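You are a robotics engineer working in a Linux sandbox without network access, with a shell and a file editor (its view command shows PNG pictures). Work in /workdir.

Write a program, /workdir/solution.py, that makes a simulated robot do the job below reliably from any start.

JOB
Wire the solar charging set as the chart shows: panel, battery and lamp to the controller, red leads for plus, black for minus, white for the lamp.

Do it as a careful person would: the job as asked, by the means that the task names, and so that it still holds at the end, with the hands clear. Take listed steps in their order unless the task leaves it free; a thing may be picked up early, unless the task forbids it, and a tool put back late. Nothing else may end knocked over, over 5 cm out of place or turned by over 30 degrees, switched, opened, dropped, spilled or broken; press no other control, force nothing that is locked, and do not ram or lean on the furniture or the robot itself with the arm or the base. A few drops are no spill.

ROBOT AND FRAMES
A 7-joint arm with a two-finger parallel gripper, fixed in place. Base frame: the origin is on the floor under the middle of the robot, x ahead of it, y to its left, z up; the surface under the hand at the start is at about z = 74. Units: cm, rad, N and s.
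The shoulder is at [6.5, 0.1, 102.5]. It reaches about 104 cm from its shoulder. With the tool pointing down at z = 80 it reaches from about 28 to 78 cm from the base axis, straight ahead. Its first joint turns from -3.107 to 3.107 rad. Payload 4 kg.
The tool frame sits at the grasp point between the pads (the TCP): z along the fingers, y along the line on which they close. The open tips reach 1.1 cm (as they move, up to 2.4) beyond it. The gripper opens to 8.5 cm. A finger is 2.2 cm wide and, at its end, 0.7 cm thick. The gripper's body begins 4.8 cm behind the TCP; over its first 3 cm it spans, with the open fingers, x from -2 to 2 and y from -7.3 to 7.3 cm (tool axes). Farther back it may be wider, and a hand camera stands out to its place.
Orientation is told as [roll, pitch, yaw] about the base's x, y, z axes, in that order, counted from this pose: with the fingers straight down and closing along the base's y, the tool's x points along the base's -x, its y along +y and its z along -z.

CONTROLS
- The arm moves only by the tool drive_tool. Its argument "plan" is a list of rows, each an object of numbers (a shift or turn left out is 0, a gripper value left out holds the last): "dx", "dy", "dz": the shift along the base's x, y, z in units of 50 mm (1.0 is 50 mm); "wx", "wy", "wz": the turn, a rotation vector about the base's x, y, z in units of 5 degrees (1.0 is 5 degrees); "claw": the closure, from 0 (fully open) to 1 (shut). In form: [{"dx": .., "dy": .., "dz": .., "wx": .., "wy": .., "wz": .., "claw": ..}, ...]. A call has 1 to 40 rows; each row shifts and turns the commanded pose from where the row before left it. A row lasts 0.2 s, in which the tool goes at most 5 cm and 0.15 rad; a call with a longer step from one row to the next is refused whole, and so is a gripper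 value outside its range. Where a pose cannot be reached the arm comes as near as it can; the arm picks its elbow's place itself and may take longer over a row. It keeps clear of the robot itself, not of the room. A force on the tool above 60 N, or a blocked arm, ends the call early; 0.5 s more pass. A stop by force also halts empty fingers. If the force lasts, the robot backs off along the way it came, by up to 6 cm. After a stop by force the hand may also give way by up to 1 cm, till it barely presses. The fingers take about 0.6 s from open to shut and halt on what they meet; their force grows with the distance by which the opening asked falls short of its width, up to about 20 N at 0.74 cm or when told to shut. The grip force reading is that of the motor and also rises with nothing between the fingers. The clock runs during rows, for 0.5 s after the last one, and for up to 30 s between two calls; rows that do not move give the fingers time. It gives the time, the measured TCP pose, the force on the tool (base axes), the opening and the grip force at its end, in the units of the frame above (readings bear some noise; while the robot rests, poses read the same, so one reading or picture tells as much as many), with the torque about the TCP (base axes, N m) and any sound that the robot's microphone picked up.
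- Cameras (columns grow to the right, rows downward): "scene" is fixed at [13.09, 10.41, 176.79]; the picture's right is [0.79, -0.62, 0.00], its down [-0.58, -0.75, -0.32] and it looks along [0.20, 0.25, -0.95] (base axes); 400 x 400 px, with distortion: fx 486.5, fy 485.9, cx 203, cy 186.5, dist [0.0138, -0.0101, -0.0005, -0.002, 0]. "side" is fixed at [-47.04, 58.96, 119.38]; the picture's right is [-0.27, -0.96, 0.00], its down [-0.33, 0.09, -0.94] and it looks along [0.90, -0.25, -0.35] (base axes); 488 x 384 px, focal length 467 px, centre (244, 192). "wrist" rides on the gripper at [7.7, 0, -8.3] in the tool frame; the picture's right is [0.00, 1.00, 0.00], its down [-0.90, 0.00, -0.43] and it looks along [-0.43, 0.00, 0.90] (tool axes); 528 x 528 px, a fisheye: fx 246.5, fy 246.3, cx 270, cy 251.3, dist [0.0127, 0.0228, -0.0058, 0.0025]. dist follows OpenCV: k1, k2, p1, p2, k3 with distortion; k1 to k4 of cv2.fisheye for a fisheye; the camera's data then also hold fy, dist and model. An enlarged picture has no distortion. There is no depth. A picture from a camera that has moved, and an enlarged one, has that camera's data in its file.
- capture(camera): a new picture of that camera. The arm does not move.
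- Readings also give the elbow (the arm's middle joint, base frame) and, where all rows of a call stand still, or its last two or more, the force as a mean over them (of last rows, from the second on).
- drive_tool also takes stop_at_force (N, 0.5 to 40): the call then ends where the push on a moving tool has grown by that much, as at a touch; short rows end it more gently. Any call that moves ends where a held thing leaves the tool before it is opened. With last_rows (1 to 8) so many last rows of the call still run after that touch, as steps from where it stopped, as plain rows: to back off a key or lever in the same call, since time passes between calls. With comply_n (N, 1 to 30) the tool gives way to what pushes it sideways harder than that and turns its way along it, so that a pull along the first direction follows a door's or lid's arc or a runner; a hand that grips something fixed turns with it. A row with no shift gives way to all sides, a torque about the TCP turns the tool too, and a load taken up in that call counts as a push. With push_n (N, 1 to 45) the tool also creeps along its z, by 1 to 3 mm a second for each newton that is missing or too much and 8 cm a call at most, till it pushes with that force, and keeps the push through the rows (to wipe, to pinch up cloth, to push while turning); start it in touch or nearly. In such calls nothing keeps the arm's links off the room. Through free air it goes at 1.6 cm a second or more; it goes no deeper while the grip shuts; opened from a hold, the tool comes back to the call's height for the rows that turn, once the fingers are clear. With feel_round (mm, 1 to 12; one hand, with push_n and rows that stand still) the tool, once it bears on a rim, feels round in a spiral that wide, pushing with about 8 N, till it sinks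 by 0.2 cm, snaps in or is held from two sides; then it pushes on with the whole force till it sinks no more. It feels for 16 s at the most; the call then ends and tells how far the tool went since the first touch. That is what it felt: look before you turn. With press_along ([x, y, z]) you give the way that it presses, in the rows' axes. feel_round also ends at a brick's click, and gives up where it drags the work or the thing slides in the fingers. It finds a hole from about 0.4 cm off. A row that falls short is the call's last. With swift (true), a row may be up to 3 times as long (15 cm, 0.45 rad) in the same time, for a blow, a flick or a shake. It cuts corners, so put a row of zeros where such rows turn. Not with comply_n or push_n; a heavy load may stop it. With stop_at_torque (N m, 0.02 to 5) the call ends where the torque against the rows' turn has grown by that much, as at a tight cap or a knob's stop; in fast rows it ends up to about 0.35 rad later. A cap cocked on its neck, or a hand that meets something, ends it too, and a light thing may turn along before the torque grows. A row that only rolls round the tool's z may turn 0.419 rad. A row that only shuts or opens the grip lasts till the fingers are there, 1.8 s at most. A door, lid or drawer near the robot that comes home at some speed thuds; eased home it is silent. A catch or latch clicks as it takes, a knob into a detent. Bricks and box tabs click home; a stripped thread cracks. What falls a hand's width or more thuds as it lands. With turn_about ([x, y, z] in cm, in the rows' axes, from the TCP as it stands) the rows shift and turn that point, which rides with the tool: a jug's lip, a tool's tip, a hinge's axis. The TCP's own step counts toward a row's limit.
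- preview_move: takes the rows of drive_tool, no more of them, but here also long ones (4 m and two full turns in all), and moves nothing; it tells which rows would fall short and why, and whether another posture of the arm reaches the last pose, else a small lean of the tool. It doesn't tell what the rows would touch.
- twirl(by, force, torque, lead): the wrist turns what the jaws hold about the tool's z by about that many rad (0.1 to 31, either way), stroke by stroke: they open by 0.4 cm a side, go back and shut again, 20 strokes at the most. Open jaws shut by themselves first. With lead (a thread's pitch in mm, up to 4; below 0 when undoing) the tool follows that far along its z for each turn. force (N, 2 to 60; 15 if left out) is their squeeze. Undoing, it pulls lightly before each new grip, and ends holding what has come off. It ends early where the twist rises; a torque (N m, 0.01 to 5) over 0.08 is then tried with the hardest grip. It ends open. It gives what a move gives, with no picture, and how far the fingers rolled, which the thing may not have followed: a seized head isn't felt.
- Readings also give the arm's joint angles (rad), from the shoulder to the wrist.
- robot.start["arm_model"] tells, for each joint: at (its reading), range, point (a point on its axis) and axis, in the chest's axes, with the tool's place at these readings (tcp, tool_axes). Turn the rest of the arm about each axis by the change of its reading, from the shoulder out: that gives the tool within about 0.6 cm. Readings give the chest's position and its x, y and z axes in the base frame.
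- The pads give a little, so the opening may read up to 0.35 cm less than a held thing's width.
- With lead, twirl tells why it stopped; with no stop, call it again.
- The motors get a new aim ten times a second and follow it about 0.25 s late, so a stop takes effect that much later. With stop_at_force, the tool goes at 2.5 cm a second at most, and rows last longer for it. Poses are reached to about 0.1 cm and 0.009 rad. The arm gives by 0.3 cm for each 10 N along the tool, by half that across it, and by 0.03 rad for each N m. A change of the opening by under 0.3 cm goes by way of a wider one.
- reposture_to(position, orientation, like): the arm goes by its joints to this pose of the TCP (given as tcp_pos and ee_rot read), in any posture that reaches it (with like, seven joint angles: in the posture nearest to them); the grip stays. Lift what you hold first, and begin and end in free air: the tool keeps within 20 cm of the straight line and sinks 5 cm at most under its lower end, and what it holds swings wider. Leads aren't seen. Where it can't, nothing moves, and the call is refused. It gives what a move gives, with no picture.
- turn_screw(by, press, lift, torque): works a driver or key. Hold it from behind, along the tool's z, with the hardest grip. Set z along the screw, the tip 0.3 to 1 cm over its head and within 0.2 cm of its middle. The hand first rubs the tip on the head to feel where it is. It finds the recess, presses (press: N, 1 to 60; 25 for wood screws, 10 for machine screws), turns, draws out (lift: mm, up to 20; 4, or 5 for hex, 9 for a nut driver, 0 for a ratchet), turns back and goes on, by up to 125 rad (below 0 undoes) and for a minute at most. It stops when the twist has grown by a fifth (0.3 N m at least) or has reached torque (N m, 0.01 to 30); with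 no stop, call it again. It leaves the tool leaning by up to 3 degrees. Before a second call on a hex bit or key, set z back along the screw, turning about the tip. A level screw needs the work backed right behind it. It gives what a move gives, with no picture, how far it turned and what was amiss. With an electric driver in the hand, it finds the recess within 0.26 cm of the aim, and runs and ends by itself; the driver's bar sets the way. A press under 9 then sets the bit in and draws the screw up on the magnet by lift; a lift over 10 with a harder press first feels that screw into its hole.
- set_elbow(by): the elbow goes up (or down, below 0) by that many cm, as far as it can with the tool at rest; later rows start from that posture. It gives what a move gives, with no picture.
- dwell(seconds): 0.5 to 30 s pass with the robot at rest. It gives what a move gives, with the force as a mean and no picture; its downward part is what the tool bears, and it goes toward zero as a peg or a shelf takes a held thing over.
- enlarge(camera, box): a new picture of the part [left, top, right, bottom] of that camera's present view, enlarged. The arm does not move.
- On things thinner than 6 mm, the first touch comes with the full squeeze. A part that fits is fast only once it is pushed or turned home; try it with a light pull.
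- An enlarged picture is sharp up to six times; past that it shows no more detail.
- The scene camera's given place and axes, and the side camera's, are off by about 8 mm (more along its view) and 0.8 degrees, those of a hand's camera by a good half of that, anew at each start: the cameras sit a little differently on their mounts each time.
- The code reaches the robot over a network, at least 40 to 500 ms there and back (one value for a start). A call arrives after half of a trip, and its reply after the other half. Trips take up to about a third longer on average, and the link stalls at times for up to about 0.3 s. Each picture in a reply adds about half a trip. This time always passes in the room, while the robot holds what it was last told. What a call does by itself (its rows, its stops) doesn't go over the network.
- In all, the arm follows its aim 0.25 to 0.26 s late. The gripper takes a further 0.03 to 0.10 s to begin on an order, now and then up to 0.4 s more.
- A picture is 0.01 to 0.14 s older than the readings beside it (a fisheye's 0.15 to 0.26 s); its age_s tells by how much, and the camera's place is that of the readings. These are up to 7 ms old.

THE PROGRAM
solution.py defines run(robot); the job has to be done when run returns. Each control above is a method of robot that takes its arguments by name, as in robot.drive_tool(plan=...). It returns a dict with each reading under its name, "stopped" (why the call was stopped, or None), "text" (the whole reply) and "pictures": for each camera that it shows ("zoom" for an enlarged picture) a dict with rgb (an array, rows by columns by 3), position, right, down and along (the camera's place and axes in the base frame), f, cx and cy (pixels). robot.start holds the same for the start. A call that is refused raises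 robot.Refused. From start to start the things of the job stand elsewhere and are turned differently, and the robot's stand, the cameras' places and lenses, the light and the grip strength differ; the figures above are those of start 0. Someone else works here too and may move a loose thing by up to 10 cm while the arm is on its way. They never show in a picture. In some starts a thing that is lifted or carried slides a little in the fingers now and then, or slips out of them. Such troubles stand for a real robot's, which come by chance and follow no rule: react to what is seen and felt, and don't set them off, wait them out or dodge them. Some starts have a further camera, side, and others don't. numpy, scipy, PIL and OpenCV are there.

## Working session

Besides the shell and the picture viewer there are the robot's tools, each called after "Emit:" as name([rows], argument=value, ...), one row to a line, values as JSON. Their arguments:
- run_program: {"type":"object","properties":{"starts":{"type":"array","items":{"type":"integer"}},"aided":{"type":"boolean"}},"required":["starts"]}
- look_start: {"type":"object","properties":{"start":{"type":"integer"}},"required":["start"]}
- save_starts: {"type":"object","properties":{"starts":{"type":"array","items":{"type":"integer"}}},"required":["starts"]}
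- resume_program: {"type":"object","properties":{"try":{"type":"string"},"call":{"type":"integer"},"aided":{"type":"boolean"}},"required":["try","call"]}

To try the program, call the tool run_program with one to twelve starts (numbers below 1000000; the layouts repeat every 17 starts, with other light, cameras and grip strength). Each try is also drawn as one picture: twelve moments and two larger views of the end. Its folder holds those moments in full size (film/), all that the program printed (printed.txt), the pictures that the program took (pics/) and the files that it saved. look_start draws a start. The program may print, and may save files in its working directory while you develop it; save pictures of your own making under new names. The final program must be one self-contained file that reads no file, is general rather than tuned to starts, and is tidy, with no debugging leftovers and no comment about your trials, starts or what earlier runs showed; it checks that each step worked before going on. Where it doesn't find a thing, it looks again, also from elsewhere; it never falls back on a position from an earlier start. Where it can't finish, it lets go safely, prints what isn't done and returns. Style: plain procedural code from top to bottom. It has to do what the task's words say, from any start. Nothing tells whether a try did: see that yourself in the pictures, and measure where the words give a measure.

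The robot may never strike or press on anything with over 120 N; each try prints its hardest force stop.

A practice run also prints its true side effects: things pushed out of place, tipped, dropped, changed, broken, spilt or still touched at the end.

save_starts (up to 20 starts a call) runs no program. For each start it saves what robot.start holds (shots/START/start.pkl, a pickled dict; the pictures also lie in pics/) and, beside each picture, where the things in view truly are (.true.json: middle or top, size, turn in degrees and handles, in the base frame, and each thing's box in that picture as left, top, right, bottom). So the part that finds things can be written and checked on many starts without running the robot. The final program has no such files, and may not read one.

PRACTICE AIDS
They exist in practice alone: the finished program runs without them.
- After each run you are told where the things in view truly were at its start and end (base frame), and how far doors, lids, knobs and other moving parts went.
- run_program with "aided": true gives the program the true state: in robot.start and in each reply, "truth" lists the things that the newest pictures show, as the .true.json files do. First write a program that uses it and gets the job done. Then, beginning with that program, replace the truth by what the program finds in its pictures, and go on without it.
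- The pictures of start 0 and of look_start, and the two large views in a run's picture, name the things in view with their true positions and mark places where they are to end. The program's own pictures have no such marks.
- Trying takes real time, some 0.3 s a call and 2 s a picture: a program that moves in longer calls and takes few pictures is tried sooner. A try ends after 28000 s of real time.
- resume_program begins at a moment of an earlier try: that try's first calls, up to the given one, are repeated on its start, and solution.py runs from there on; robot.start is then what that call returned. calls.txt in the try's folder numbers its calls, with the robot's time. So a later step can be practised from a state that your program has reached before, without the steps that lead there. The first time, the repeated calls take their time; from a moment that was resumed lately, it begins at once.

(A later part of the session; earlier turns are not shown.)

```bash
cd /workdir; cat src/b_set.py
```

```text
# --------------------------------------------------------- finding the set

def blue_patches(cam):
    """Strongly blue patches within reach as (area, middle, pixels), the largest first."""
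    red, green, blue = cv2.GaussianBlur(cam.rgb, (0, 0), 0.7).transpose(2, 0, 1)
    mask = (blue > 2.1 * red + 4) & (blue > 1.4 * green) & (blue > 45)
    count, labels = cv2.connectedComponents(mask.astype(np.uint8))
    patches = []
    for label in 1 + np.flatnonzero(np.bincount(labels.ravel(), minlength=count)[1:] > 40):
        pixels = np.argwhere(labels == label)[:, ::-1]
        middle = np.median(on_level(cam, pixels, 5.0), axis=0)
        area = len(pixels) * (np.linalg.norm(middle - cam.pos) / cam.f[0]) ** 2
        if area > 8 and 30 < np.linalg.norm(middle[:2]) < 90:
            patches.append((area, middle, pixels))
    return sorted(patches, key=lambda patch: -patch[0])


def near_edge(cam, pixels, z):
    """Middle and facing of a patch's longest edge toward the camera, taken to lie at height z."""
    ground = on_level(cam, pixels, z)[:, :2]
    hull = cv2.approxPolyDP(cv2.convexHull(ground.astype(np.float32)), 0.5, True)[:, 0].astype(float)
    edges = []
    for a, b in zip(hull, np.roll(hull, -1, axis=0)):
        length = np.linalg.norm(b - a)
        inward = np.array([a[1] - b[1], b[0] - a[0]]) / max(length, 1e-6)
        inward *= np.sign(inward @ (ground.mean(axis=0) - a))
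        if 10 < length < 30 and inward @ (a - cam.pos[:2]) > 5:
            edges.append((length, np.r_[(a + b) / 2, 0], angle_of(inward)))
    return max(edges, key=lambda edge: edge[0])[1:] if edges else None


def face_points(xs, zs, y=0.0):
    return np.stack(np.broadcast_arrays(xs[None, :], y, zs[:, None]), axis=-1)


def ring_mean(image, inner, outer, cell):
    reach = int(outer / cell) + 1
    radius = np.hypot(*np.mgrid[-reach:reach + 1, -reach:reach + 1]) * cell
    ring = ((radius >= inner) & (radius <= outer)).astype(np.float32)
    return cv2.filter2D(image, -1, ring / ring.sum())


def find_discs(cam):
    """Sockets on the plane of the front faces as (place, colour), from left to right."""
    cell = 0.1
    xs, zs = np.arange(-50, 50, cell), np.arange(SOCKET_Z - 3, SOCKET_Z + 3, cell)
    face = np.nan_to_num(sample(cam, face_points(xs, zs))) + 3
    hole, disc, label = (ring_mean(face, *radii, cell) for radii in ((0, 0.2), (0.45, 0.8), (1.1, 1.3)))
    shade = disc / label
    grey = face.mean(axis=2)
    even = np.sqrt(np.maximum(ring_mean(grey ** 2, 1.1, 1.3, cell) / label.mean(axis=2) ** 2 - 1, 0))
    plain = (label.max(axis=2) < 1.5 * label.min(axis=2)) & (label.mean(axis=2) > 40) & (even < 0.25)
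    filled = 1 - shade[..., 1] - even
    scores = {
        "red": np.where(shade[..., 0] > 2 * shade[..., 1], filled, 0),
        "black": np.where(shade[..., 0] < 1.4 * shade[..., 1], filled, 0),
        "white": np.where(shade.min(axis=2) > 1.03, 1.25 - hole[..., 1] / disc[..., 1] - even, 0)}
    found = []
    for colour, score in scores.items():
        score = score * plain
        peaks = (score > 0.45) & (score == ndimage.maximum_filter(score, 25))
        found += [(np.array([xs[j], 0, zs[i]]), colour) for i, j in np.argwhere(peaks)
                  if abs(zs[i] - SOCKET_Z) < 1.7]
    return sorted(found, key=lambda item: item[0][0])


def disc_centre(cam, place, colour):
    """The exact middle of a socket near a place on its face, or None if it is not seen whole."""
    angles = np.linspace(0, 2 * np.pi, 32, endpoint=False)
    spokes = np.stack([np.cos(angles), 0 * angles, np.sin(angles)], axis=1)
    radii = np.arange(0.02, 0.7, 0.02) if colour == "white" else np.arange(0.55, 1.32, 0.02)
    for _ in range(4):
        green = sample(cam, place + spokes[:, None] * radii[:, None])[..., 1]
        low, high = np.median(green[:, :5]), np.median(green[:, -5:])
        if not (np.isfinite(green).all() and high > 1.5 * low):
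            return None
        reach = radii[0] + 0.02 * np.clip((high - green) / (high - low), -0.2, 1.2).sum(axis=1)
        offset = 2 * reach @ spokes / len(spokes)
        place = place + offset
    residue = reach - reach.mean() - spokes @ offset
    round_enough = residue.std() < 0.07 and (colour == "white" or abs(reach.mean() - DISC_R) < 0.15)
    return place if round_enough else None


def table_frame(st):
    st.origin, st.frame = TABLE_Z * Z, np.eye(3)


def align_frame(st, picture):
    """Lays the working frame along the sockets in a picture; False if it shows too few."""
    for depth in (0, -2, 2, -4, 4, -6):
        cam = camera(st, picture)
        cam.pos = cam.pos - depth * Y
        places = [place for place, colour in find_discs(cam) if colour != "white"]
        if len(places) >= 5:
            places = on_level(cam, project(cam, places), SOCKET_Z) + depth * Y
            steps = [b - a for i, a in enumerate(places) for b in places[i + 1:]]
            slope = np.median([step[1] / step[0] for step in steps if step[0] > 1])
            set_frame(st, np.median(places[:, 1] - slope * places[:, 0]) * Y, np.arctan(slope))
            return True
    return False


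def full_row(st):
    """Looks along the front faces till the chart's ten sockets are seen; None if they are not."""
    for x, distance, yaw in ((3, 31, 0), (4, 27, 0), (-3, 29, 0.15), (8, 32, -0.15)):
        target = np.array([x, 0, SOCKET_Z])
        drive(st, [viewpoint(st, target, distance, yaw, 0.3)])
        picture = close_picture(st, [target - 30 * X, target + 30 * X])
        if not align_frame(st, picture):
            continue
        row = [(place, colour) for place, colour in find_discs(camera(st, picture))
               if abs(place[2] - SOCKET_Z) < 0.6]
        colours = [colour for _, colour in row]
        dbg("row", [(np.round(p, 1).tolist(), c) for p, c in row])  #DBG
        if (len(row) == 10 and colours[6] == colours[9] == "white"
                and all({colours[i], colours[i + 1]} == {"red", "black"} for i in (0, 2, 4, 7))):
            return row
    return None


def find_row(st):
    """Finds the controller and the row of sockets; returns them roughly, or None."""
    table_frame(st)
    cams = [camera(st, picture) for picture in st.robot.start["pictures"].values()]
    patches = sorted(sum(map(blue_patches, cams), []), key=lambda patch: -patch[0])
    for guess in [patch[1] for patch in patches[:4]] + [tool_pose(st)[0]]:
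        bearing = angle_of(guess)
        pos = np.clip(np.linalg.norm(guess[:2]) - 19, 44, 50) * heading(bearing) + LOOK_Z * Z
        for yaw in (bearing, bearing + 0.6, bearing - 0.6) if take_posture(st, guess) else ():
            drive(st, [(pos, hand_axes(yaw, 0.25))])
            cam = camera(st, wrist_picture(st))
            edges = [near_edge(cam, pixels, 6.0) for area, _, pixels in blue_patches(cam) if area > 30]
            if edges and edges[0]:
                set_frame(st, *edges[0])
                row = full_row(st)
                if row:
                    return row
                table_frame(st)
    return None


def survey(st, row):
    """Measures the sockets and the hand camera's mounting error from several views; False if they do not agree."""
    places, colours = np.array([place for place, _ in row]), [colour for _, colour in row]
    left, right = places[0, 0], places[-1, 0]
    views = [(0.5, 21, 0.0, 0.4), (0.15, 21, 0.4, 0.35), (0.25, 24, -0.45, 0.0),
             (0.7, 24, 0.45, 0.0), (0.85, 21, -0.35, 0.35),
             (0.05, 21, 0.0, 0.3), (0.5, 26, 0.0, 0.1), (0.95, 21, 0.0, 0.3)]
    pictures, seen = [], []
    for part, distance, yaw, lean in views:
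        target = np.array([left + part * (right - left), 0, SOCKET_Z])
        pos, axes = viewpoint(st, target, distance, yaw, lean)
        drive(st, [(pos, axes)], rest=3)
        if np.linalg.norm(tool_pose(st)[0] - pos) > 3:
            continue
        pictures.append(close_picture(st, [target - 18 * X, target + 18 * X]))
        cam = camera(st, pictures[-1])
        for near, colour in find_discs(cam):
            index = np.argmin(np.linalg.norm(places - near, axis=1))
            centre = disc_centre(cam, near, colour)
            line = near - cam.pos
            if (centre is not None and colour == colours[index] and abs(near[0] - places[index, 0]) < 2.5
                    and line[1] > 0.38 * np.linalg.norm(line)):
                seen.append((len(pictures) - 1, index, project(cam, centre)))
        if len(pictures) >= 5 and np.bincount([s[1] for s in seen], minlength=10).min() >= 2:
            break
    else:
        return False

    dbg_keep("survey", pictures=pictures, seen=seen, places=places, origin=st.origin, frame=st.frame)  #DBG
    view, index, pixels = map(np.array, zip(*seen))
    lenses = [dict(picture, rgb=0) for picture in pictures]

    def misfit(values):
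        points = values[6:].reshape(-1, 3)
        expected = np.array([project(camera(st, lens, values[:6]), points) for lens in lenses])
        return np.r_[(expected[view, index] - pixels).ravel(), values[:3] / 5, values[3:6] * 10]

    fit = least_squares(misfit, np.r_[np.zeros(6), places.ravel()], loss="soft_l1", f_scale=0.2, x_scale="jac")
    places = fit.x[6:].reshape(-1, 3)
    slope, depth = np.polyfit(places[:, 0], places[:, 1], 1)
    dbg("survey", len(seen), "rms", np.sqrt(np.mean(fit.fun[:-6] ** 2)), "err", np.round(fit.x[:6], 4), slope, depth)  #DBG
    astray = max(abs(places[:, 1] - slope * places[:, 0] - depth).max(), np.ptp(places[:, 2]))
    if np.median(np.abs(fit.fun[:-6])) > 0.5 or astray > 0.6 or abs(slope) > 0.2 or abs(depth) > 5:
        return False
    in_base = st.origin + places @ st.frame.T
    set_frame(st, np.array([0, depth, np.median(places[:, 2]) - SOCKET_Z]), np.arctan(slope))
    st.cam_error = fit.x[:6]
    st.sockets = [SimpleNamespace(pos=(place - st.origin) @ st.frame, colour=colour,
                                  filled=False, home=False, tested=False, blocked=False)
                  for place, colour in zip(in_base, colours)]
    dbg("origin", np.round(st.origin, 2), np.degrees(angle_of(st.frame[:, 1])), "\n", np.round([s.pos for s in st.sockets], 2).T)  #DBG
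    return True


def locate(st):
    """Finds and measures the sockets, beginning anew if that fails."""
    for _ in range(3):
        row = find_row(st)
        if row and survey(st, row):
            return True
    return False
```

```bash
cd /workdir; cat src/c_leads.py; cat src/dbg.py
```

```text
# ------------------------------------------------------- finding the leads

def ramp(value, zero, one):
    return np.clip((value - zero) / (one - zero), 0, 1)


def disc(diameter):
    return cv2.getStructuringElement(cv2.MORPH_ELLIPSE, (int(diameter / CELL) | 1,) * 2)


def colour_shares(image):
    """How red, black and white each cell of a top view is (0 to 1), judged against the table round it.

    Shadows keep the table's warm hue, while black and white things are cooler.
    """
    seen = np.isfinite(image[..., 0])
    nearest = ndimage.distance_transform_edt(~seen, return_distances=False, return_indices=True)
    image = cv2.GaussianBlur(image[tuple(nearest)], (0, 0), 0.6) + 4
    small = cv2.resize(image, None, fx=0.25, fy=0.25, interpolation=cv2.INTER_AREA)
    table = ndimage.median_filter(small, (19, 19, 1), mode="mirror")
    table = cv2.resize(cv2.GaussianBlur(table, (0, 0), 1.5), image.shape[1::-1])
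    red, green, blue = np.log(image / table).transpose(2, 0, 1)
    cool = cv2.GaussianBlur(blue - (red + green) / 2, (0, 0), 0.8)
    broad = cv2.morphologyEx(cool, cv2.MORPH_OPEN, disc(2.1))
    cool -= np.maximum(cv2.blur(cv2.dilate(broad, disc(0.7)), (7, 7)), 0)
    reddish = ramp(red - green, 0.3, 0.8)
    white = ramp(cool, 0.035, 0.09) * ramp(green, -0.5, -0.2) * (1 - reddish)
    dark = ramp(green, -0.35, -0.75) * (1 - reddish)
    black = dark * ramp(cool, 0.01, 0.07)
    barrels = cv2.morphologyEx(reddish + white + black, cv2.MORPH_OPEN, disc(0.7)) > 0.5
    shaded = cv2.dilate(barrels.astype(np.uint8), disc(1.9))
    black = np.maximum(black, dark * ramp(cool, -0.04, -0.005) * (1 - shaded))
    return np.dstack([reddish, black, white]).astype(np.float32) * seen[..., None]


def level_grid(xs, ys, z):
    return np.stack(np.broadcast_arrays(xs[None, :], ys[:, None], z), axis=-1)


def mosaic(st, pictures, grid, paint):
    """What paint makes of pictures at a grid of points, each point from the picture that has it most central."""
    values, best = 0.0, np.inf
    for picture in pictures:
        cam = camera(st, picture, st.cam_error)
        image = sample(cam, grid)
        if np.isfinite(image).any():
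            aside = abs(project(cam, grid)[..., :1] - cam.rgb.shape[1] / 2) + 1e6 * np.isnan(image[..., :1])
            values, best = np.where(aside < best, paint(image), values), np.minimum(best, aside)
    return values * np.ones_like(grid, np.float32)


def top_view(st, pictures, low, high, z=0.5):
    """Colour shares on a level grid between two corners, from pictures taken at one place."""
    grid = level_grid(np.arange(low[0], high[0], CELL), np.arange(low[1], min(high[1], -0.8), CELL), z)
    shares = mosaic(st, pictures, grid, colour_shares)
    own = dict(zip(COLOURS, np.moveaxis(shares, -1, 0)))
    others = {colour: shares.sum(axis=2) - share for colour, share in own.items()}
    eye = camera(st, pictures[0], st.cam_error).pos
    return SimpleNamespace(corner=grid[0, 0, :2], z=z, eye=eye, own=own, others=others)


def read(view, grid, points):
    """Values at points of a grid that is laid out like a top view."""
    cells = (points[..., 1::-1] - view.corner[::-1]) / CELL
    return ndimage.map_coordinates(grid, np.moveaxis(cells, -1, 0), order=1)


def spread(poses, offsets):
    """Points at offsets (ahead, to the right) from each of the poses (x, y, yaw)."""
    x, y, yaw = np.moveaxis(np.asarray(poses, float), -1, 0)[..., None]
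    ahead, right = np.asarray(offsets, float).T
    return np.stack([x - ahead * np.sin(yaw) + right * np.cos(yaw),
                     y + ahead * np.cos(yaw) + right * np.sin(yaw)], axis=-1)


def combinations(*values):
    return np.stack(np.meshgrid(*values, indexing="ij"), axis=-1).reshape(-1, len(values))


def patch(ahead, aside, gap=0.2):
    """Offsets that fill a range ahead and a range aside, on both sides."""
    ahead, aside = (np.linspace(a, b, int((b - a) / gap) + 2) for a, b in (ahead, aside))
    return combinations(ahead, np.r_[-aside, aside])


def plug_fit(view, colour, poses):
    """How well a plug fits the view at each pose: 1.5 for a clear barrel with its tail and cable."""
    def share(grids, ahead, aside):
        return read(view, grids[colour], spread(poses, patch(ahead, aside))).mean(axis=-1)

    barrel, tail, cable = (share(view.own, *part) + 0.5 * share(view.others, *part) for part in (
        ((-1.25, 1.25), (0.1, 0.5)), ((-2.2, -1.5), (0.1, 0.25)), ((-3.6, -2.4), (0.0, 0.1))))
    flanks, shoulders, front, beyond = (share(view.own, *part) for part in (
        ((-1.2, 1.2), (0.75, 0.9)), ((-2.2, -1.6), (0.6, 0.7)), ((1.5, 2.0), (0.35, 0.55)), ((3.2, 4.0), (0, 0.1))))
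    return barrel ** 2 + 0.25 * (tail + cable) - 0.6 * flanks - 0.35 * front - 0.2 * (shoulders + beyond)


def find_plugs(st, view, colour, near=None):
    """What may be loose plugs of a colour, the clearest first; a plug's pose is that of its barrel's middle."""
    solid = cv2.filter2D(view.own[colour], -1, disc(1.1) / disc(1.1).sum())
    places = view.corner + 2 * CELL * np.argwhere(solid[::2, ::2] > 0.5)[:, ::-1]
    places = places[places[:, 1] > -TABLE_DEPTH]
    if near is not None:
        places = places[np.linalg.norm(places - near[:2], axis=1) < 2.5]
    for socket in st.sockets:
        for out in (1.0, 2.0, 3.0) if socket.filled else ():
            line = socket.pos - out * Y - view.eye
            hidden = view.eye + line * (view.z - view.eye[2]) / line[2]
            places = places[np.linalg.norm(places - hidden[:2], axis=1) > 1.0]
    turns = np.radians(np.arange(-180, 180, 12))
    poses = np.c_[np.repeat(places, len(turns), axis=0), np.tile(turns, len(places))]
    fits = plug_fit(view, colour, poses)
    plugs = []
    while fits.size and fits.max() > 0.45 and len(plugs) < 6:
        pose = poses[np.argmax(fits)]
        fits[np.argmax(fits)] = 0
        for size in (0.1, 0.04):
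            trials = pose + size * combinations(*[np.arange(-2, 3)] * 3) * [1, 1, 0.6]
            fine = plug_fit(view, colour, trials)
            pose = trials[np.argmax(fine)]
        plugs.append(SimpleNamespace(colour=colour, pose=np.r_[pose[:2], wrap(pose[2])], fit=fine.max()))
        body = spread(pose, [(ahead, 0) for ahead in np.arange(-3, 2, 0.75)])
        fits[np.linalg.norm(poses[:, None, :2] - body, axis=2).min(axis=1) < 0.95] = 0
    return sorted(plugs, key=lambda plug: -plug.fit)


def trace_cable(view, plug, length):
    """Poses every STEP along a plug's cable from its tail on, for as far as it can be followed."""
    gain = cv2.GaussianBlur(view.own[plug.colour] + 0.4 * view.others[plug.colour], (0, 0), 1.0) - 0.4
    bends = np.linspace(-0.36, 0.36, 9)
    paths = np.r_[spread(plug.pose, [(-TAIL, 0)])[0], plug.pose[2]][None, None]
    scores, best = np.zeros(1), (0.0, paths[0])
    for _ in range(int(length / STEP)):
        parents = np.repeat(np.arange(len(paths)), len(bends))
        turns = np.tile(bends, len(paths))
        poses = paths[parents, -1] + turns[:, None] * Z
        points = spread(poses, [(-STEP / 2, 0), (-STEP, 0)])
        poses[:, :2] = points[:, 1]
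        scores = scores[parents] + read(view, gain, points).mean(axis=1) - 6 * turns ** 2
        order = np.argsort(-scores)
        distinct = np.sort(np.unique(np.round(poses[order] / 0.15), axis=0, return_index=True)[1])
        keep = order[distinct[:150]]
        paths, scores = np.concatenate([paths[parents[keep]], poses[keep, None]], axis=1), scores[keep]
        if scores[0] > best[0]:
            best = scores[0], paths[0]
        if scores[0] < best[0] - 3:
            break
    return best[1]


def link(a, b):
    """Evidence that two plugs are the ends of one lead: the traced cables, and lying side by side."""
    evidence = 0.0
    for one, other in ((a, b), (b, a)):
        behind = spread(other.pose, [(-TAIL - 1, 0)])
        arrives = ((np.linalg.norm(one.cable[:, :2] - behind, axis=1) < 0.7)
                   & (np.cos(one.cable[:, 2] - other.pose[2]) < -0.8))
        evidence += arrives[int(22 / STEP):].any()
    beside = spread(a.pose, [(0, -7), (0, 7)]) - b.pose[:2]
    apart = np.linalg.norm(beside, axis=1).min() / 2 + abs(wrap(a.pose[2] - b.pose[2])) / 0.4
    return evidence + 0.8 * np.exp(-apart ** 2)


def empty_sockets(st, colour):
    return sum(socket.colour == colour and not socket.filled for socket in st.sockets)


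def loose_leads(st, view, colour):
    """The loose plugs of a colour grouped by lead, from left to right; None if that is not certain."""
    plugs = [plug for plug in view.plugs if plug.colour == colour]
    count = empty_sockets(st, colour)
    if len(plugs) < count:
        return None
    if count <= 2:
        return [plugs]
    for plug in plugs:
        plug.cable = trace_cable(view, plug, 45)
    splits = [([plugs[0], plugs[i]], plugs[1:i] + plugs[i + 1:]) for i in range(1, count)]
    splits += [(plugs[1:], plugs[:1])] if count == 3 else []
    evidence = [sum(link(*lead) for lead in split if len(lead) == 2) for split in splits]
    second, first = np.argsort(evidence)[-2:]
    if evidence[first] < evidence[second] + 0.4:
        return None
    return sorted(splits[first], key=lambda lead: np.mean([plug.pose[0] for plug in lead]))


def clutter(view, plug, first=0.0, last=12.0):
    """Top view (0 or 1) of all that is not this plug or the part of its cable between two lengths."""
    body, pin = np.zeros((2, *view.own[plug.colour].shape), np.uint8)
    parts = [(body, plug.cable[int(max(first, 0) / STEP):int(last / STEP), :2], 1.1)]
    if first <= 0:
        parts += [(body, spread(plug.pose, [(0.8, 0), (-1.1, 0)]), 1.9),
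                  (body, spread(plug.pose, [(0, 0), (-TAIL, 0)]), 1.3),
                  (pin, spread(plug.pose, [(1.5, 0), (TIP[plug.colour], 0)]), 1.2)]
    for mask, points, width in parts:
        cells = np.round((points - view.corner) / CELL).astype(np.int32)
        cv2.polylines(mask, [cells], False, 1, int(width / CELL))
    others = view.others[plug.colour]
    across, around = (cv2.morphologyEx(mask.astype(np.uint8), cv2.MORPH_OPEN, np.ones((size, size)))
                      for mask, size in ((others > 0.6, 3), (view.own[plug.colour] + others > 0.45, 2)))
    return (np.where(body, across, around) * (1 - pin)).astype(np.float32)


def plug_seen(st, pictures, socket):
    """Whether pictures from above show a plug of its colour sticking out of a socket."""
    x, y = socket.pos[:2]
    view = top_view(st, pictures, (x - 6, y - 11), (x + 6, y), socket.pos[2])
    poses = combinations(x + np.arange(-0.4, 0.41, 0.1), y - HOME - np.arange(-0.3, 1.4, 0.1), [0])
    own = view.own[socket.colour]
    or_hidden = own + 0.5 * view.others[socket.colour]
    barrel, tail, flanks = (
        read(view, grid, spread(poses, patch(ahead, aside, 0.1))).mean(axis=1) for grid, ahead, aside in (
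            (or_hidden, (-1.2, -0.7), (0, 0.5)), (or_hidden, (-2.1, -1.5), (0, 0.25)), (own, (-2.1, -1.5), (0.65, 0.8))))
    dbg_keep("seen", x=x, fit=(barrel + tail - flanks).max(), time=st.reply["time_s"])  #DBG
    return (barrel + tail - flanks).max() > 1.15


def plug_gap(st, pictures, socket):
    """How far the plug in a socket is from home, by the outline of its rear end in pictures from above."""
    cell = 0.04
    behind, aside = np.meshgrid(np.arange(0.7, 2.5, cell), np.arange(-1, 1, cell), indexing="ij")
    half_width = np.interp(behind, [1.25, 1.35, TAIL - 0.05, TAIL + 0.05], [BARREL / 2, 0.42, 0.28, CABLE / 2])
    outline = cv2.GaussianBlur(np.float32(abs(aside) < half_width), (0, 0), 1.5)
    gaps = np.arange(-0.3, 3.2, cell)
    grid = level_grid(socket.pos[0] + np.arange(-1.5, 1.5, cell), socket.pos[1] - HOME - 0.7 - gaps, socket.pos[2])
    blue = np.float32(mosaic(st, pictures, grid, lambda image: np.log(np.nan_to_num(image) + 20))[..., 2])
    match = cv2.matchTemplate(blue, outline if socket.colour == "white" else -outline, cv2.TM_CCOEFF_NORMED)
    return gaps[np.argmax(match.max(axis=1))]


import pickle as _pk, time as _time  #DBG
_LOG = []  #DBG
_OUT = []  #DBG
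np.set_printoptions(suppress=True, linewidth=200)  #DBG
def dbg(*a): _OUT.append(" ".join(map(str, a))); open("dbg.txt", "w").write("\n".join(_OUT) + "\n")  #DBG
def dbg_keep(kind, **kw): _LOG.append(dict(kind=kind, **kw))  #DBG
def dbg_dump(): _pk.dump(_LOG, open("log.pkl", "wb"))  #DBG
def dbg_move(st, aim, options):  #DBG
    r = st.reply; p, R = base_pose(r)  #DBG
    q, Q = tool_pose(st)  #DBG
    extra = [l for l in r["text"].split("\n") if any(w in l for w in ("sound", "heard", "click", "thud", "went since"))]  #DBG
    dbg("  t=%.0f" % r["time_s"], np.round(q, 2), "yaw %.0f" % np.degrees(angle_of(-Q[:, 0])), "err", np.round((p - aim[0]) @ st.frame, 2), "F", np.round(tool_force(st), 1), r["opening"], options, (r["stopped"] or "")[:60].replace("the force on the tool changed by as much","FORCE"), extra, np.round(r["joint angles"], 1).tolist())  #DBG
def dbg_hand(st, barrel, colour):  #DBG
    pos, axes = tool_pose(st); c = pos + axes @ barrel  #DBG
    dbg_keep("front", pic=close_picture(st, [c + 4.5 * Y, c - 3.5 * Y]), truth=st.truths[-1], tool=(pos, axes), barrel=barrel, colour=colour, time=st.reply["time_s"])  #DBG
```

```bash
cd /workdir; sed -n 1,290p src/d_work.py
```

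```text
# ------------------------------------------------------------------ looking

def travel(st, pos, axes):
    """Rises clear of the leads and goes to a pose; a cable that catches on the fingers is slackened first."""
    for _ in range(6):
        here, turn = aimed_pose(st)
        way = [(np.r_[here[:2], 12], turn)] if here[2] < 11 else []
        if drive(st, way + [(pos, axes)], step=1.5, rest=3, stop_at_force=GUARD):
            return True
        st.story += "^"  #DBG
        shift(st, 0 * Z, rest=4)
        pull = (tool_force(st) + 0.5 * Y) * [1, 1, 0]
        here, turn = aimed_pose(st)
        slack = here + 3 * pull / max(np.linalg.norm(pull), 0.1) - 2 * (here[2] > 10) * Z
        slack[1] = min(slack[1], max(here[1], -4.5))
        drive(st, [(slack, turn)], step=0.5, stop_at_force=GUARD)
        set_opening(st, min(st.reply["opening"] + 0.8, 4))
    return False


def look_down(st, x, y, corners):
    """A picture of these points from straight above a place, or None if the hand cannot get there."""
    axes = hand_axes(0, 0)
    eye = np.array([np.clip(x, st.sockets[0].pos[0] - 5, st.sockets[-1].pos[0] + 3), min(y, -7), 27])
    pos = eye - axes @ st.lens.pos
    pos[1] -= max(np.linalg.norm(pos + WRIST * Z - shoulder(st)) - WRIST_REACH[1], 0)
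    return close_picture(st, corners) if travel(st, pos, axes) else None


def overview(st, misses):
    """Top view of the table with its loose plugs; after misses it looks from elsewhere and takes fainter ones."""
    left, right = st.sockets[0].pos[0] - 11, st.sockets[-1].pos[0] + 10
    across, ahead = ((0, 0), (-9, 0), (9, 1), (3, -4))[misses % 4]
    target = np.array([(left + right) / 2 + across, ahead - 17, 0])
    pose = viewpoint(st, target, 42, 0, -0.15, 0.28)
    if not (travel(st, *pose) and (in_posture(st) or take_posture(st, 0 * Z) and travel(st, *pose))):
        return None
    edges = np.linspace(left, right, 7)
    pictures = [close_picture(st, combinations([edges[i] - 5, edges[i + 2] + 5], [2, -33], [0])) for i in (0, 2, 4)]
    dbg_keep("over", pics=pictures, truth=st.truths[-3:], filled=[s.filled for s in st.sockets], time=st.reply["time_s"])  #DBG
    inspect(st, [socket for socket in st.sockets
                 if socket.filled and not (socket.home and plug_seen(st, pictures, socket))])
    view = top_view(st, pictures, (left, -TABLE_DEPTH - 5), (right, 0))
    view.plugs = [plug for colour in COLOURS if empty_sockets(st, colour)
                  for plug in find_plugs(st, view, colour)[:empty_sockets(st, colour)]
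                  if plug.fit > max(0.8 - 0.1 * misses, 0.5)]
    return view


def inspect(st, sockets):
    """Looks closely at sockets and notes which are empty; returns those whose plug stands out, with its gap."""
    proud = []
    while sockets:
        group = [socket for socket in sockets if socket.pos[0] < sockets[0].pos[0] + 16.5]
        sockets = sockets[len(group):]
        left, right = group[0].pos[0], group[-1].pos[0]
        picture = look_down(st, (left + right) / 2, 0, combinations([left - 4, right + 4], [1, -10], [SOCKET_Z]))
        dbg_keep("inspect", pics=[picture], truth=st.truths[-1:], xs=[s.pos[0] for s in group], time=st.reply["time_s"])  #DBG
        for socket in group if picture else ():
            gap = plug_gap(st, [picture], socket)
            dbg("inspect %.0f %s %.2f" % (socket.pos[0], plug_seen(st, [picture], socket), gap))  #DBG
            if not plug_seen(st, [picture], socket):
                st.story += " LOST%d" % round(socket.pos[0])  #DBG
                socket.filled = socket.home = socket.tested = False
            elif gap < (0.36 if socket.home else 0.12):
                socket.home = True
            elif not socket.tested:
                proud.append((socket, gap))
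    return proud


def look_at(st, plug):
    """A close top view round a plug, and the plug as it lies now; None for what is not seen."""
    x, y = plug.pose[:2]
    picture = look_down(st, x, y, [[x - 16, y, 0], [x + 16, y, 0], [x, y - 18, 0], [x, y + 12, 0]])
    if not picture:
        return None, None
    dbg_keep("local", pics=[picture], truth=st.truths[-1:], filled=[s.filled for s in st.sockets], plug=plug.pose, colour=plug.colour, time=st.reply["time_s"])  #DBG
    view = top_view(st, [picture], (x - 17, max(y - 19, -TABLE_DEPTH - 5)), (x + 17, y + 13))
    plug = next((found for found in find_plugs(st, view, plug.colour, near=plug.pose)
                 if found.fit > min(plug.fit - 0.3, 0.75)), None)
    if plug:
        plug.cable = trace_cable(view, plug, 20)
    return view, plug


# ------------------------------------------------------- choosing the moves

def hand_clear(st, poses, lean, width):
    """At which poses of the pads on the table the hand stays off the modules, their plugs, the sides and the robot."""
    back = np.tan(lean)
    corners = [(1.2, width / 2 + 0.8), (2.2 - 7 * back, 6.8), (-2.2 - 7 * back, 6.8), (-10.5 - 7 * back, 3)]
    x, y = np.moveaxis(spread(poses, [(a, side * b) for a, b in corners for side in (-1, 1)]), -1, 0)
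    clear = ((y < -1.2) & (x > st.sockets[0].pos[0] - SIDE_ROOM) & (x < st.sockets[-1].pos[0] + SIDE_ROOM)).all(axis=-1)
    x, y = np.moveaxis(spread(poses, patch(np.array([-1.5, 1.5]) - 3.6 * back, (0, width / 2 + 2), 0.8)), -1, 0)
    for socket in st.sockets:
        if socket.filled:
            clear &= ~((abs(x - socket.pos[0]) < 0.9) & (y > -HOME - TAIL - 0.6)).any(axis=-1)
    wrist = spread(poses, [(-WRIST * np.sin(lean), 0)])[..., 0, :]
    clear &= np.linalg.norm(wrist - shoulder(st)[:2], axis=-1) > WRIST_REACH[0]
    return clear & (abs(poses[..., 2]) <= MAX_YAW) & (poses[..., 1] > -TABLE_DEPTH)


def hand_pose(pose, lean, lift=0.0):
    """Tool pose with the pads round a barrel at a pose on the table, or so much above it."""
    axes = hand_axes(pose[2], lean)
    height = FINGER * np.cos(lean) + 1.1 * np.sin(lean)
    return np.r_[pose[:2], height + lift] - (height - BARREL / 2) * np.tan(lean) * heading(pose[2]), axes


def grips(st, view, plug):
    """Ways to take hold of a plug, the best first; only those with a lean can plug it in."""
    spots = [(-0.25, LEAN, 0.0), (-0.6, LEAN, 0.3)] + [(ahead, 0.0, 1.2 + 0.2 * abs(ahead)) for ahead in (0, 0.8, -0.8)]
    spots = [(np.r_[spread(plug.pose, [(ahead, 0)])[0], plug.pose[2]], -ahead, BARREL, lean, base)
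             for ahead, lean, base in spots if plug.fit > 0.75]
    spots += [(plug.cable[i], TAIL + i * STEP, CABLE, 0.0, 2.2 + 0.08 * i) for i in range(3, len(plug.cable) - 3, 2)]
    found = []
    for pose, behind, thickness, lean, base in spots:
        mess = clutter(view, plug, behind - TAIL - 4, behind + 4)
        tried = sum(np.linalg.norm(pose[:2] - at[:2]) < 0.8 and lean == with_lean for at, with_lean in st.failures)
        for reverse in (0,) if lean else (0, np.pi):
            pads = np.r_[pose[:2], wrap(pose[2] + reverse)]
            for width, tight in ((thickness + 1.2, 0.0), (thickness + 0.7, 0.4)):
                under, between, around = (read(view, mess, spread(pads, patch(*part, 0.1))).mean() for part in (
                    ((-1.3, 1.3), (width / 2 - 0.1, width / 2 + 0.9)), ((-1.3, 1.3), (0, width / 2)),
                    ((-1.8, 1.8), (0, width / 2 + 1.4))))
                cost = base + tight + 0.1 * reverse + 2 * tried + 70 * (under + between) + 6 * around
                if hand_clear(st, pads, lean, width):
                    found.append(SimpleNamespace(pads=pads, behind=behind, thickness=thickness, lean=lean,
                                                 width=width, cost=cost))
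    return sorted(found, key=lambda grip: grip.cost)


def loop_reach(sockets, places):
    """Under 1 for places that the hanging leads of these sockets may come to cover."""
    left, right = sockets[0].pos[0], sockets[-1].pos[0]
    return np.hypot((places[..., 0] - (left + right) / 2) / ((right - left) / 2 + 3.3),
                    np.minimum(places[..., 1] + HOME + TAIL, 0) / 15.5)


def free_places(st, view, plug, grip, move):
    """Poses of the pads that lay a plug where it can be taken for plugging, the best first."""
    far = 14 if move.avoid else 9
    shifts = combinations(np.arange(-9, 9.1), np.arange(-far, 9.1), [0, -0.5, 0.5, -1.0, 1.0, -1.4, 1.4])
    shifts = shifts[np.linalg.norm(shifts[:, :2], axis=1) > 2.5]
    pads, yaws = grip.pads[:2] + shifts[:, :2], shifts[:, 2]
    turns = yaws - plug.pose[2]
    if grip.thickness == CABLE:
        trailing = plug.pose[:2] - pads
        pulled = (np.linalg.norm(trailing, axis=1) > grip.behind + 1.5) & (yaws == 0)
        pads, yaws = pads[pulled], angle_of(trailing[pulled].T)
        turns = yaws - angle_of(plug.pose[:2] - grip.pads[:2])
    laid = np.c_[spread(np.c_[pads, yaws], [(grip.behind, 0)])[:, 0], yaws]
    pads = np.c_[pads, grip.pads[2] + wrap(turns)]
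    mess = clutter(view, plug, 0, grip.behind + 12)
    cost = (60 * read(view, mess, spread(laid, patch((-2.2, 2.8), (0, 2.4), 0.25))).mean(axis=1)
            + 10 * read(view, mess, spread(laid, patch((-3, 3.5), (0, 3.3), 0.3))).mean(axis=1)
            + 60 * read(view, mess, spread(pads, patch((-1.5, 1.5), (0, 2.0), 0.25))).mean(axis=1)
            + 0.12 * np.linalg.norm(pads[:, :2] - grip.pads[:2], axis=1) + 0.6 * abs(yaws)
            + 5 * ~hand_clear(st, laid, LEAN, 3.5) + np.maximum(laid[:, 1] + 6.5, 0) + np.maximum(-22 - laid[:, 1], 0))
    if grip.thickness == BARREL:
        # A plug that is turned springs back unless its cable is drawn out behind it.
        behind = plug.cable[:int(10 / STEP)][-1, :2] - laid[:, :2]
        drawn = behind[:, 0] * np.sin(yaws) - behind[:, 1] * np.cos(yaws)
        cost += 0.1 * wrap(turns) ** 2 * np.maximum(10 + TAIL - drawn, 0)
    if move.avoid:
        cost += 30 * np.maximum(1.1 - loop_reach(move.avoid, laid), 0)
    allowed = hand_clear(st, pads, grip.lean, grip.width)
    if move.anchor:
        tail = move.anchor.pos[:2] - (0, HOME + TAIL)
        allowed &= np.linalg.norm(pads[:, :2] - tail, axis=1) < CABLE_LENGTH - grip.behind - 2
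    order = np.argsort(cost[allowed])
    return pads[allowed][order], cost[allowed][order]


def hardship(st, view, plug):
    """What speaks against handling this plug next."""
    plug.cable = trace_cable(view, plug, 14)
    options = grips(st, view, plug)
    failures = sum(np.linalg.norm(plug.pose[:2] - at[:2]) < 1.5 for at, _ in st.failures)
    return 5 * failures + (4 * min(options[0].cost, 5) if options else 40)


def clearing_move(st, view, sockets):
    """A move that lays a plug of a later lead out of the way of these sockets' leads, or None."""
    colours = {socket.colour for socket in sockets}
    plugs = [plug for plug in view.plugs if plug.colour not in colours and loop_reach(sockets, plug.pose) < 1
             and not any(socket.filled for socket in st.sockets if socket.colour == plug.colour)]
    if not plugs:
        return None
    plug = min(plugs, key=lambda plug: hardship(st, view, plug))
    return SimpleNamespace(plug=plug, socket=None, anchor=None, avoid=sockets)


def plugging_move(st, view, sockets):
    """The move that best takes a plug to one of these sockets; None if their leads are not made out."""
    moves = []
    for colour in COLOURS:
        empty = [socket for socket in sockets if socket.colour == colour and not socket.filled]
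        anchor = next((socket for socket in sockets if socket.colour == colour and socket.filled), None)
        leads = loose_leads(st, view, colour) if empty else None
        lead = next((lead for lead in leads or () if len(lead) == len(empty)), None)
        if lead is None:
            continue
        mean_yaw = angle_of(sum(heading(plug.pose[2]) for plug in lead))
        lead = sorted(lead, key=lambda plug: plug.pose[:2] @ [np.cos(mean_yaw), np.sin(mean_yaw)])
        for plug, socket in zip(lead, empty):
            others = [spread(other.pose, [(0, 0), (-3, 0)]) for other in view.plugs if other is not plug]
            cost = hardship(st, view, plug) + 8 * sum(
                ((abs(body[:, 0] - socket.pos[0]) < 2.3) & (body[:, 1] > -15)).any() for body in others)
            if len(lead) == 2:
                # The first plug should neither be carried past its partner nor draw its cable across it.
                partner, side = (lead[1], 1) if plug is lead[0] else (lead[0], -1)
                bend = spread(plug.pose, [(-8, 0)])[0]
                passes = np.interp(partner.pose[1], [min(bend[1], -8), -4], [bend[0], socket.pos[0]])
                cost += 0.7 * np.linalg.norm(plug.pose[:2] - socket.pos[:2])
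                cost += 1.5 * max((socket.pos[0] - partner.pose[0]) * side + 2, 0)
                cost += 15 * ((partner.pose[0] - passes) * side < 2.5)
            moves.append(SimpleNamespace(plug=plug, socket=socket, anchor=anchor, avoid=None, cost=cost))
    for move in moves:
        # A plug under a hanging lead is hard to take, and winds round that lead if it has to leave its span.
        left, right = ends = [socket for socket in sockets if socket.colour == move.plug.colour]
        move.cost += sum(6 if left.pos[0] < other.socket.pos[0] < right.pos[0] else 25 for other in moves
                         if other.plug.colour != move.plug.colour and loop_reach(ends, other.plug.pose) < 0.95)
    dbg("moves", ["%.1f %s %s f%.2f >%d" % (m.cost, m.plug.colour, np.round(m.plug.pose, 1), m.plug.fit, round(m.socket.pos[0])) for m in moves])  #DBG
    return min(moves, key=lambda move: move.cost, default=None)


# ------------------------------------------------------- handling the plugs

def reachable(st, poses):
    rows, _ = plan_rows(st, poses, 20.0, 0.5)
    reply = st.robot.preview_move(plan=rows)
    if "every row is in reach" not in reply["text"]: dbg("preview", reply["text"][:300].replace("\n", " | "))  #DBG
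    return "every row is in reach" in reply["text"]


def settle(st, pos):
    """Takes out what the arm is off from a place."""
    for _ in range(2):
        error = pos - tool_pose(st)[0]
        if np.linalg.norm(error) > 0.15:
            shift(st, error, stop_at_force=GUARD)


def touch_down(st, pads, lean):
    """Lowers the fingers at a pose till they touch, and eases off; returns whether that was the bare table."""
    level = hand_pose(pads, lean)[0][2]
    if shift(st, (level + 1.0 - aimed_pose(st)[0][2]) * Z, step=0.5, rest=0, stop_at_force=3):
        shift(st, -1.5 * Z, step=0.2, rest=0, stop_at_force=3)
    height = tool_pose(st)[0][2] - level
    st.table = min(st.table, height)
    shift(st, 0.13 * Z)
    dbg("touch %.2f" % height)  #DBG
    return height < st.table + 0.18


def let_go(st, width):
    """Opens the fingers and draws them back."""
    set_opening(st, width)
    shift(st, -2.5 * aimed_pose(st)[1][:, 2], step=0.5, rest=0, stop_at_force=GUARD)


def holds(st, thickness):
    return max(thickness - 0.3, 0.1) < st.reply["opening"] < thickness + 0.2


def take(st, grip):
    """Takes hold of a plug or its cable on the table; False, with the fingers open, if that failed."""
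    pos, axes = hand_pose(grip.pads, grip.lean, CARRY)
    set_opening(st, grip.width)
    if drive(st, [(np.r_[pos[:2], 13], axes), (pos, axes)], step=1.5, stop_at_force=GUARD):
        settle(st, pos)
        if touch_down(st, grip.pads, grip.lean) and np.linalg.norm((tool_pose(st)[0] - pos)[:2]) < 0.5:
            set_opening(st, 0)
    dbg("take: opening %.2f" % st.reply["opening"])  #DBG
    if holds(st, grip.thickness):
        return True
    let_go(st, grip.width)
    return False


def free_pin(st, view, plug, grip):
    """Slides the held plug back from under a cable that crosses its pin, so that it does not lift that cable."""
    crossed = read(view, clutter(view, plug), spread(plug.pose, patch((1.0, 3.2), (0.7, 1.4), 0.1))).mean() > 0.07
    back = -3.5 * heading(plug.pose[2])
    if crossed and grip.thickness == BARREL and hand_clear(st, grip.pads + back, grip.lean, grip.width):
        st.story += "f"  #DBG
```

```bash
cd /workdir; sed -n 290,540p src/d_work.py
```

```text
        st.story += "f"  #DBG
        shift(st, back + 0.1 * Z, step=0.5, stop_at_force=GUARD)


def lay_down(st, pads, lean, width, lift):
    """Carries what the fingers hold so much above the table to a pose and leaves it there."""
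    pos, axes = aimed_pose(st)
    goal = hand_pose(pads, lean, lift)[0]
    height = max(goal[2], pos[2])
    yaws = np.linspace(angle_of(-axes[:, 0]), pads[2], 5)
    way = [(np.r_[xy, height], hand_axes(yaw, lean)) for xy, yaw in zip(np.linspace(pos[:2], goal[:2], 5), yaws)]
    if not drive(st, way, step=0.5, stop_at_force=GUARD):
        st.story += "s"  #DBG
        back = (pos - aimed_pose(st)[0]) * [1, 1, 0]
        shift(st, back * min(2.5 / (np.linalg.norm(back) + 1e-6), 1), step=0.5, stop_at_force=GUARD)
    if aimed_pose(st)[0][1] < -HOME - TAIL:
        touch_down(st, pads, lean)
    let_go(st, width)


def put_aside(st, view):
    """Lays a plug that was not plugged in on a free part of the table."""
    x, y, _ = tool_pose(st)[0]
    spots = combinations(x + np.arange(-8, 8.1), min(y, -7) - np.arange(11), [0])
    cost = (60 * read(view, sum(view.own.values()), spread(spots, patch((-2.2, 2.8), (0, 2.6), 0.25))).mean(axis=1)
            + 0.12 * np.linalg.norm(spots[:, :2] - (x, y - 6), axis=1) + 50 * ~hand_clear(st, spots, LEAN, 3.5))
    lay_down(st, spots[np.argmin(cost)], LEAN, BARREL + 1.2, CARRY)


def push_home(st, socket, barrel):
    """Pushes the held plug into the socket before it and notes if it snaps in; returns its gap from home."""
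    def gap():
        pos, axes = tool_pose(st)
        return socket.pos[1] - HOME - (pos + axes @ barrel)[1]

    st.heard = ""
    shift(st, (gap() + 0.3) * Y, step=0.2, rest=0, stop_at_force=6)
    first = gap()  #DBG
    if 0.7 < gap() < 2.2:
        st.reply = st.robot.drive_tool(plan=[{"dx": 0.0}] * 3, push_n=12, feel_round=5,
                                       press_along=st.frame[:, 1].tolist())
        note_reply(st)
        st.aim = base_pose(st.reply)
        dbg_move(st, st.aim, "feel")  #DBG
    if gap() < 1.0:
        shift(st, (max(gap(), 0) + 1.2) * Y, step=0.15, rest=3, stop_at_force=17)
    if not st.reply["stopped"]:
        drive(st, [(tool_pose(st)[0], aimed_pose(st)[1])], step=0.4, rest=0)
    dbg("push: first %.2f gap %.2f heard %r" % (first, gap(), st.heard))  #DBG
    socket.home = socket.home or "snap" in st.heard
    return gap()


def is_fast(st):
    """Tries the held plug with a light pull."""
    before = tool_pose(st)[0][1]
    shift(st, -0.7 * Y, step=0.1, rest=0, stop_at_force=3)
    dbg("pull: moved %.2f" % (before - tool_pose(st)[0][1]))  #DBG
    return before - tool_pose(st)[0][1] < 0.15


def socket_grip(socket, gap):
    """Tool pose with the pads round a plug that sticks in its socket, gap short of home."""
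    x, y, z = socket.pos
    return hand_pose(np.array([x, y - HOME - gap - 0.3, 0]), LEAN, z - BARREL / 2 - 0.1)


def regrip(st, socket, gap):
    """Grips a plug that sticks in its socket anew; returns its barrel's place in the tool."""
    pos, axes = socket_grip(socket, gap)
    set_opening(st, BARREL + 0.9)
    drive(st, [(pos, axes)], step=0.4, stop_at_force=GUARD)
    settle(st, pos)
    set_opening(st, 0)
    return (socket.pos - (HOME + gap) * Y - tool_pose(st)[0]) @ axes


def seat(st, socket, barrel):
    """Pushes the held plug home, gripping it anew if it sticks; True once it is fast."""
    for last in (False, False, True):
        gap = push_home(st, socket, barrel)
        if (socket.home or last and gap < 0.7) and is_fast(st):
            return True
        socket.home = False
        if last or gap > TIP[socket.colour] - HOME - 0.3:
            return False
        barrel = regrip(st, socket, max(gap, 0.5))
        if not holds(st, BARREL):
            return False


def back_out(st, view, socket):
    """Takes away a plug that does not go home. If it gets lost on the way, the next look tells where it is."""
    st.story += "B"  #DBG
    socket.blocked = True
    pos, axes = aimed_pose(st)
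    way = [(pos - 2.5 * Y, axes), (pos - 4.5 * Y + 1.7 * Z, axes)]
    if holds(st, BARREL) and drive(st, way, step=0.3, stop_at_force=15) and holds(st, BARREL):
        socket.filled = False
        put_aside(st, view)
    else:
        let_go(st, BARREL + 1.2)


def press_again(st, view, socket, gap):
    """Pushes a plug home that seems to stand out of its socket, or takes it out if it is jammed."""
    pos, axes = socket_grip(socket, gap)
    st.story += " P%d" % round(socket.pos[0])  #DBG
    set_opening(st, BARREL + 0.9)
    if not travel(st, pos - 7 * axes[:, 2], axes):
        return
    settle(st, pos - 7 * axes[:, 2])
    barrel = regrip(st, socket, min(gap + 0.2, 0.7) if socket.home else gap + 0.2)
    if holds(st, BARREL):
        push_home(st, socket, barrel)
        socket.tested = socket.home = socket.home and is_fast(st)
        if not socket.home:
            return back_out(st, view, socket)
    elif st.reply["opening"] < 0.1 and np.linalg.norm(tool_pose(st)[0] - pos) < 1:
        socket.filled = socket.home = False
    let_go(st, BARREL + 1.2)


def plug_in(st, view, socket, barrel):
    """Carries the held plug to its socket and seats it; it comes from higher up where a cable may be in the way."""
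    pos, axes = aimed_pose(st)
    square = hand_axes(0, LEAN)
    front = socket.pos - (TIP[socket.colour] + 1.0) * Y - square @ barrel
    high = pos[2] + CARRY + 5 * socket.blocked
    nearest = shoulder(st)[1] + WRIST_REACH[0] + WRIST * np.sin(LEAN)
    way = [(np.r_[pos[:2], high], axes), (np.r_[pos[0], np.clip(pos[1], nearest, -7.5), high], square),
           (np.r_[front[0], front[1] - 1.0, high], square), (front, square)]
    if drive(st, way, step=0.5, stop_at_force=GUARD) and holds(st, BARREL):
        settle(st, front)
        socket.filled = True
        if not seat(st, socket, barrel):
            return back_out(st, view, socket)
    elif st.reply["opening"] > 0.1:
        return put_aside(st, view)
    let_go(st, BARREL + 1.2)


def choose_grip(st, view, plug, move):
    """The best grip within reach, with the pose at which to lay the plug down; None for one that plugs it in."""
    options = []
    for grip in grips(st, view, plug)[:14]:
        if options and grip.cost > min(option[0] for option in options):
            break
        if grip.lean and move.socket:
            options.append((grip.cost, grip, None))
        elif grip.width > grip.thickness + 1 or all(grip.behind != option[1].behind for option in options):
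            places, costs = free_places(st, view, plug, grip, move)
            options += [(grip.cost + 0.5 * cost, grip, place) for place, cost in zip(places[:9:8], costs[:9:8])]
    for cost, grip, place in sorted(options, key=lambda option: option[0]):
        dbg("grip %s f%.2f cost %.1f/%.1f behind %.1f lean %.1f w %.1f at %s to %s" % (np.round(plug.pose, 2), plug.fit, grip.cost, cost, grip.behind, grip.lean, grip.width, np.round(grip.pads, 1), place if place is None else np.round(place, 1)))  #DBG
        if reachable(st, [hand_pose(pads, grip.lean) for pads in (grip.pads, place) if pads is not None]):
            return grip, place
    return None, None


def make_move(st, whole_view, move):
    """Plugs a plug in or, where that is not the aim or its grip will not do, lays it better; False if it has no grip."""
    view, plug = look_at(st, move.plug)
    grip, place = choose_grip(st, view, plug, move) if plug else (None, None)
    st.story += " %s%s" % (move.plug.colour[0], "?" if not grip else round(move.socket.pos[0]) if place is None else "~p"[bool(move.avoid)] + "c" * (grip.thickness == CABLE))  #DBG
    if not grip:
        st.failures.append((move.plug.pose, None))
        return False
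    if not take(st, grip):
        st.failures.append((grip.pads, grip.lean))
        st.story += "x"  #DBG
        return True
    pos, axes = tool_pose(st)
    barrel = (np.r_[plug.pose[:2], BARREL / 2] - pos) @ axes * [1, 0, 1]
    free_pin(st, view, plug, grip)
    if place is None:
        plug_in(st, whole_view, move.socket, barrel)
        st.story += "" if move.socket.home else "!"  #DBG
    else:
        swept = spread(np.linspace(grip.pads, place, 30), patch((-1.6, 1.6), (0, 2.0), 0.3))
        crossing = read(view, clutter(view, plug, 0, grip.behind + 14), swept).mean(axis=1).max() > 0.02
        st.story += "h" * bool(crossing)  #DBG
        lay_down(st, place, grip.lean, grip.width, CARRY if crossing else 1.2)
    return True


def wire(st):
    """Makes the chart's connections in its order, then checks that every plug is home; True if so."""
    steps = [[st.sockets[number] for number in numbers] for _, numbers in CHART]
    misses = clearings = 0
    for _ in range(100):
        view = overview(st, misses)
        if view is None or misses > 10:
            return False
        sockets = next((step for step in steps if not all(socket.filled for socket in step)), None)
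        unsure = [socket for socket in st.sockets if socket.filled and not socket.home] if sockets else st.sockets
        if unsure:
            proud = inspect(st, unsure)
            if not proud and all(socket.home for socket in st.sockets):
                return True
            for socket, gap in proud:
                press_again(st, view, socket, gap)
            misses += 2
            continue
        move = clearing_move(st, view, sockets) if clearings < 5 else None
        clearings += move is not None
        move = move or plugging_move(st, view, sockets)
        st.story += "" if move else " -"  #DBG
        misses = 0 if move and make_move(st, view, move) else misses + 1
    return False


def withdraw(st):
    """Lets go and takes the hand clear of the set."""
    set_opening(st, BARREL + 1.2)
    pos, axes = aimed_pose(st)
    travel(st, np.r_[pos[0], min(pos[1], -10), max(pos[2], 25)], axes)


def run(robot):
    pos, axes = base_pose(robot.start)
    st = SimpleNamespace(robot=robot, reply=robot.start, aim=(pos, axes), origin=pos, frame=axes,
                         cam_error=np.zeros(6), heard="", failures=[], table=0.2)
    st.truths, st.story = [], ""  #DBG
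    st.lens = camera(st, robot.start["pictures"]["wrist"])
    if not locate(st):
        print("Not done: the sockets were not found, so nothing is wired.")
        return
    dbg_keep("state", state={k: v for k, v in vars(st).items() if k not in ("robot", "truths")})  #DBG
    import atexit; atexit.register(dbg_dump)  #DBG
    try:
        done = wire(st)
    except robot.Refused as refusal:
        print("The robot refused a call:", refusal)
        done = False
    withdraw(st)
    print(st.story); dbg_dump()  #DBG
    missing = [name for name, numbers in CHART if not all(st.sockets[number].filled for number in numbers)]
    if done:
        print("Done: panel, battery and lamp are wired to the controller.")
    elif missing:
        print("Not done: not wired to the controller: " + ", ".join(missing) + ".")
    else:
        print("Not done: not every plug could be seen to be home.")
```

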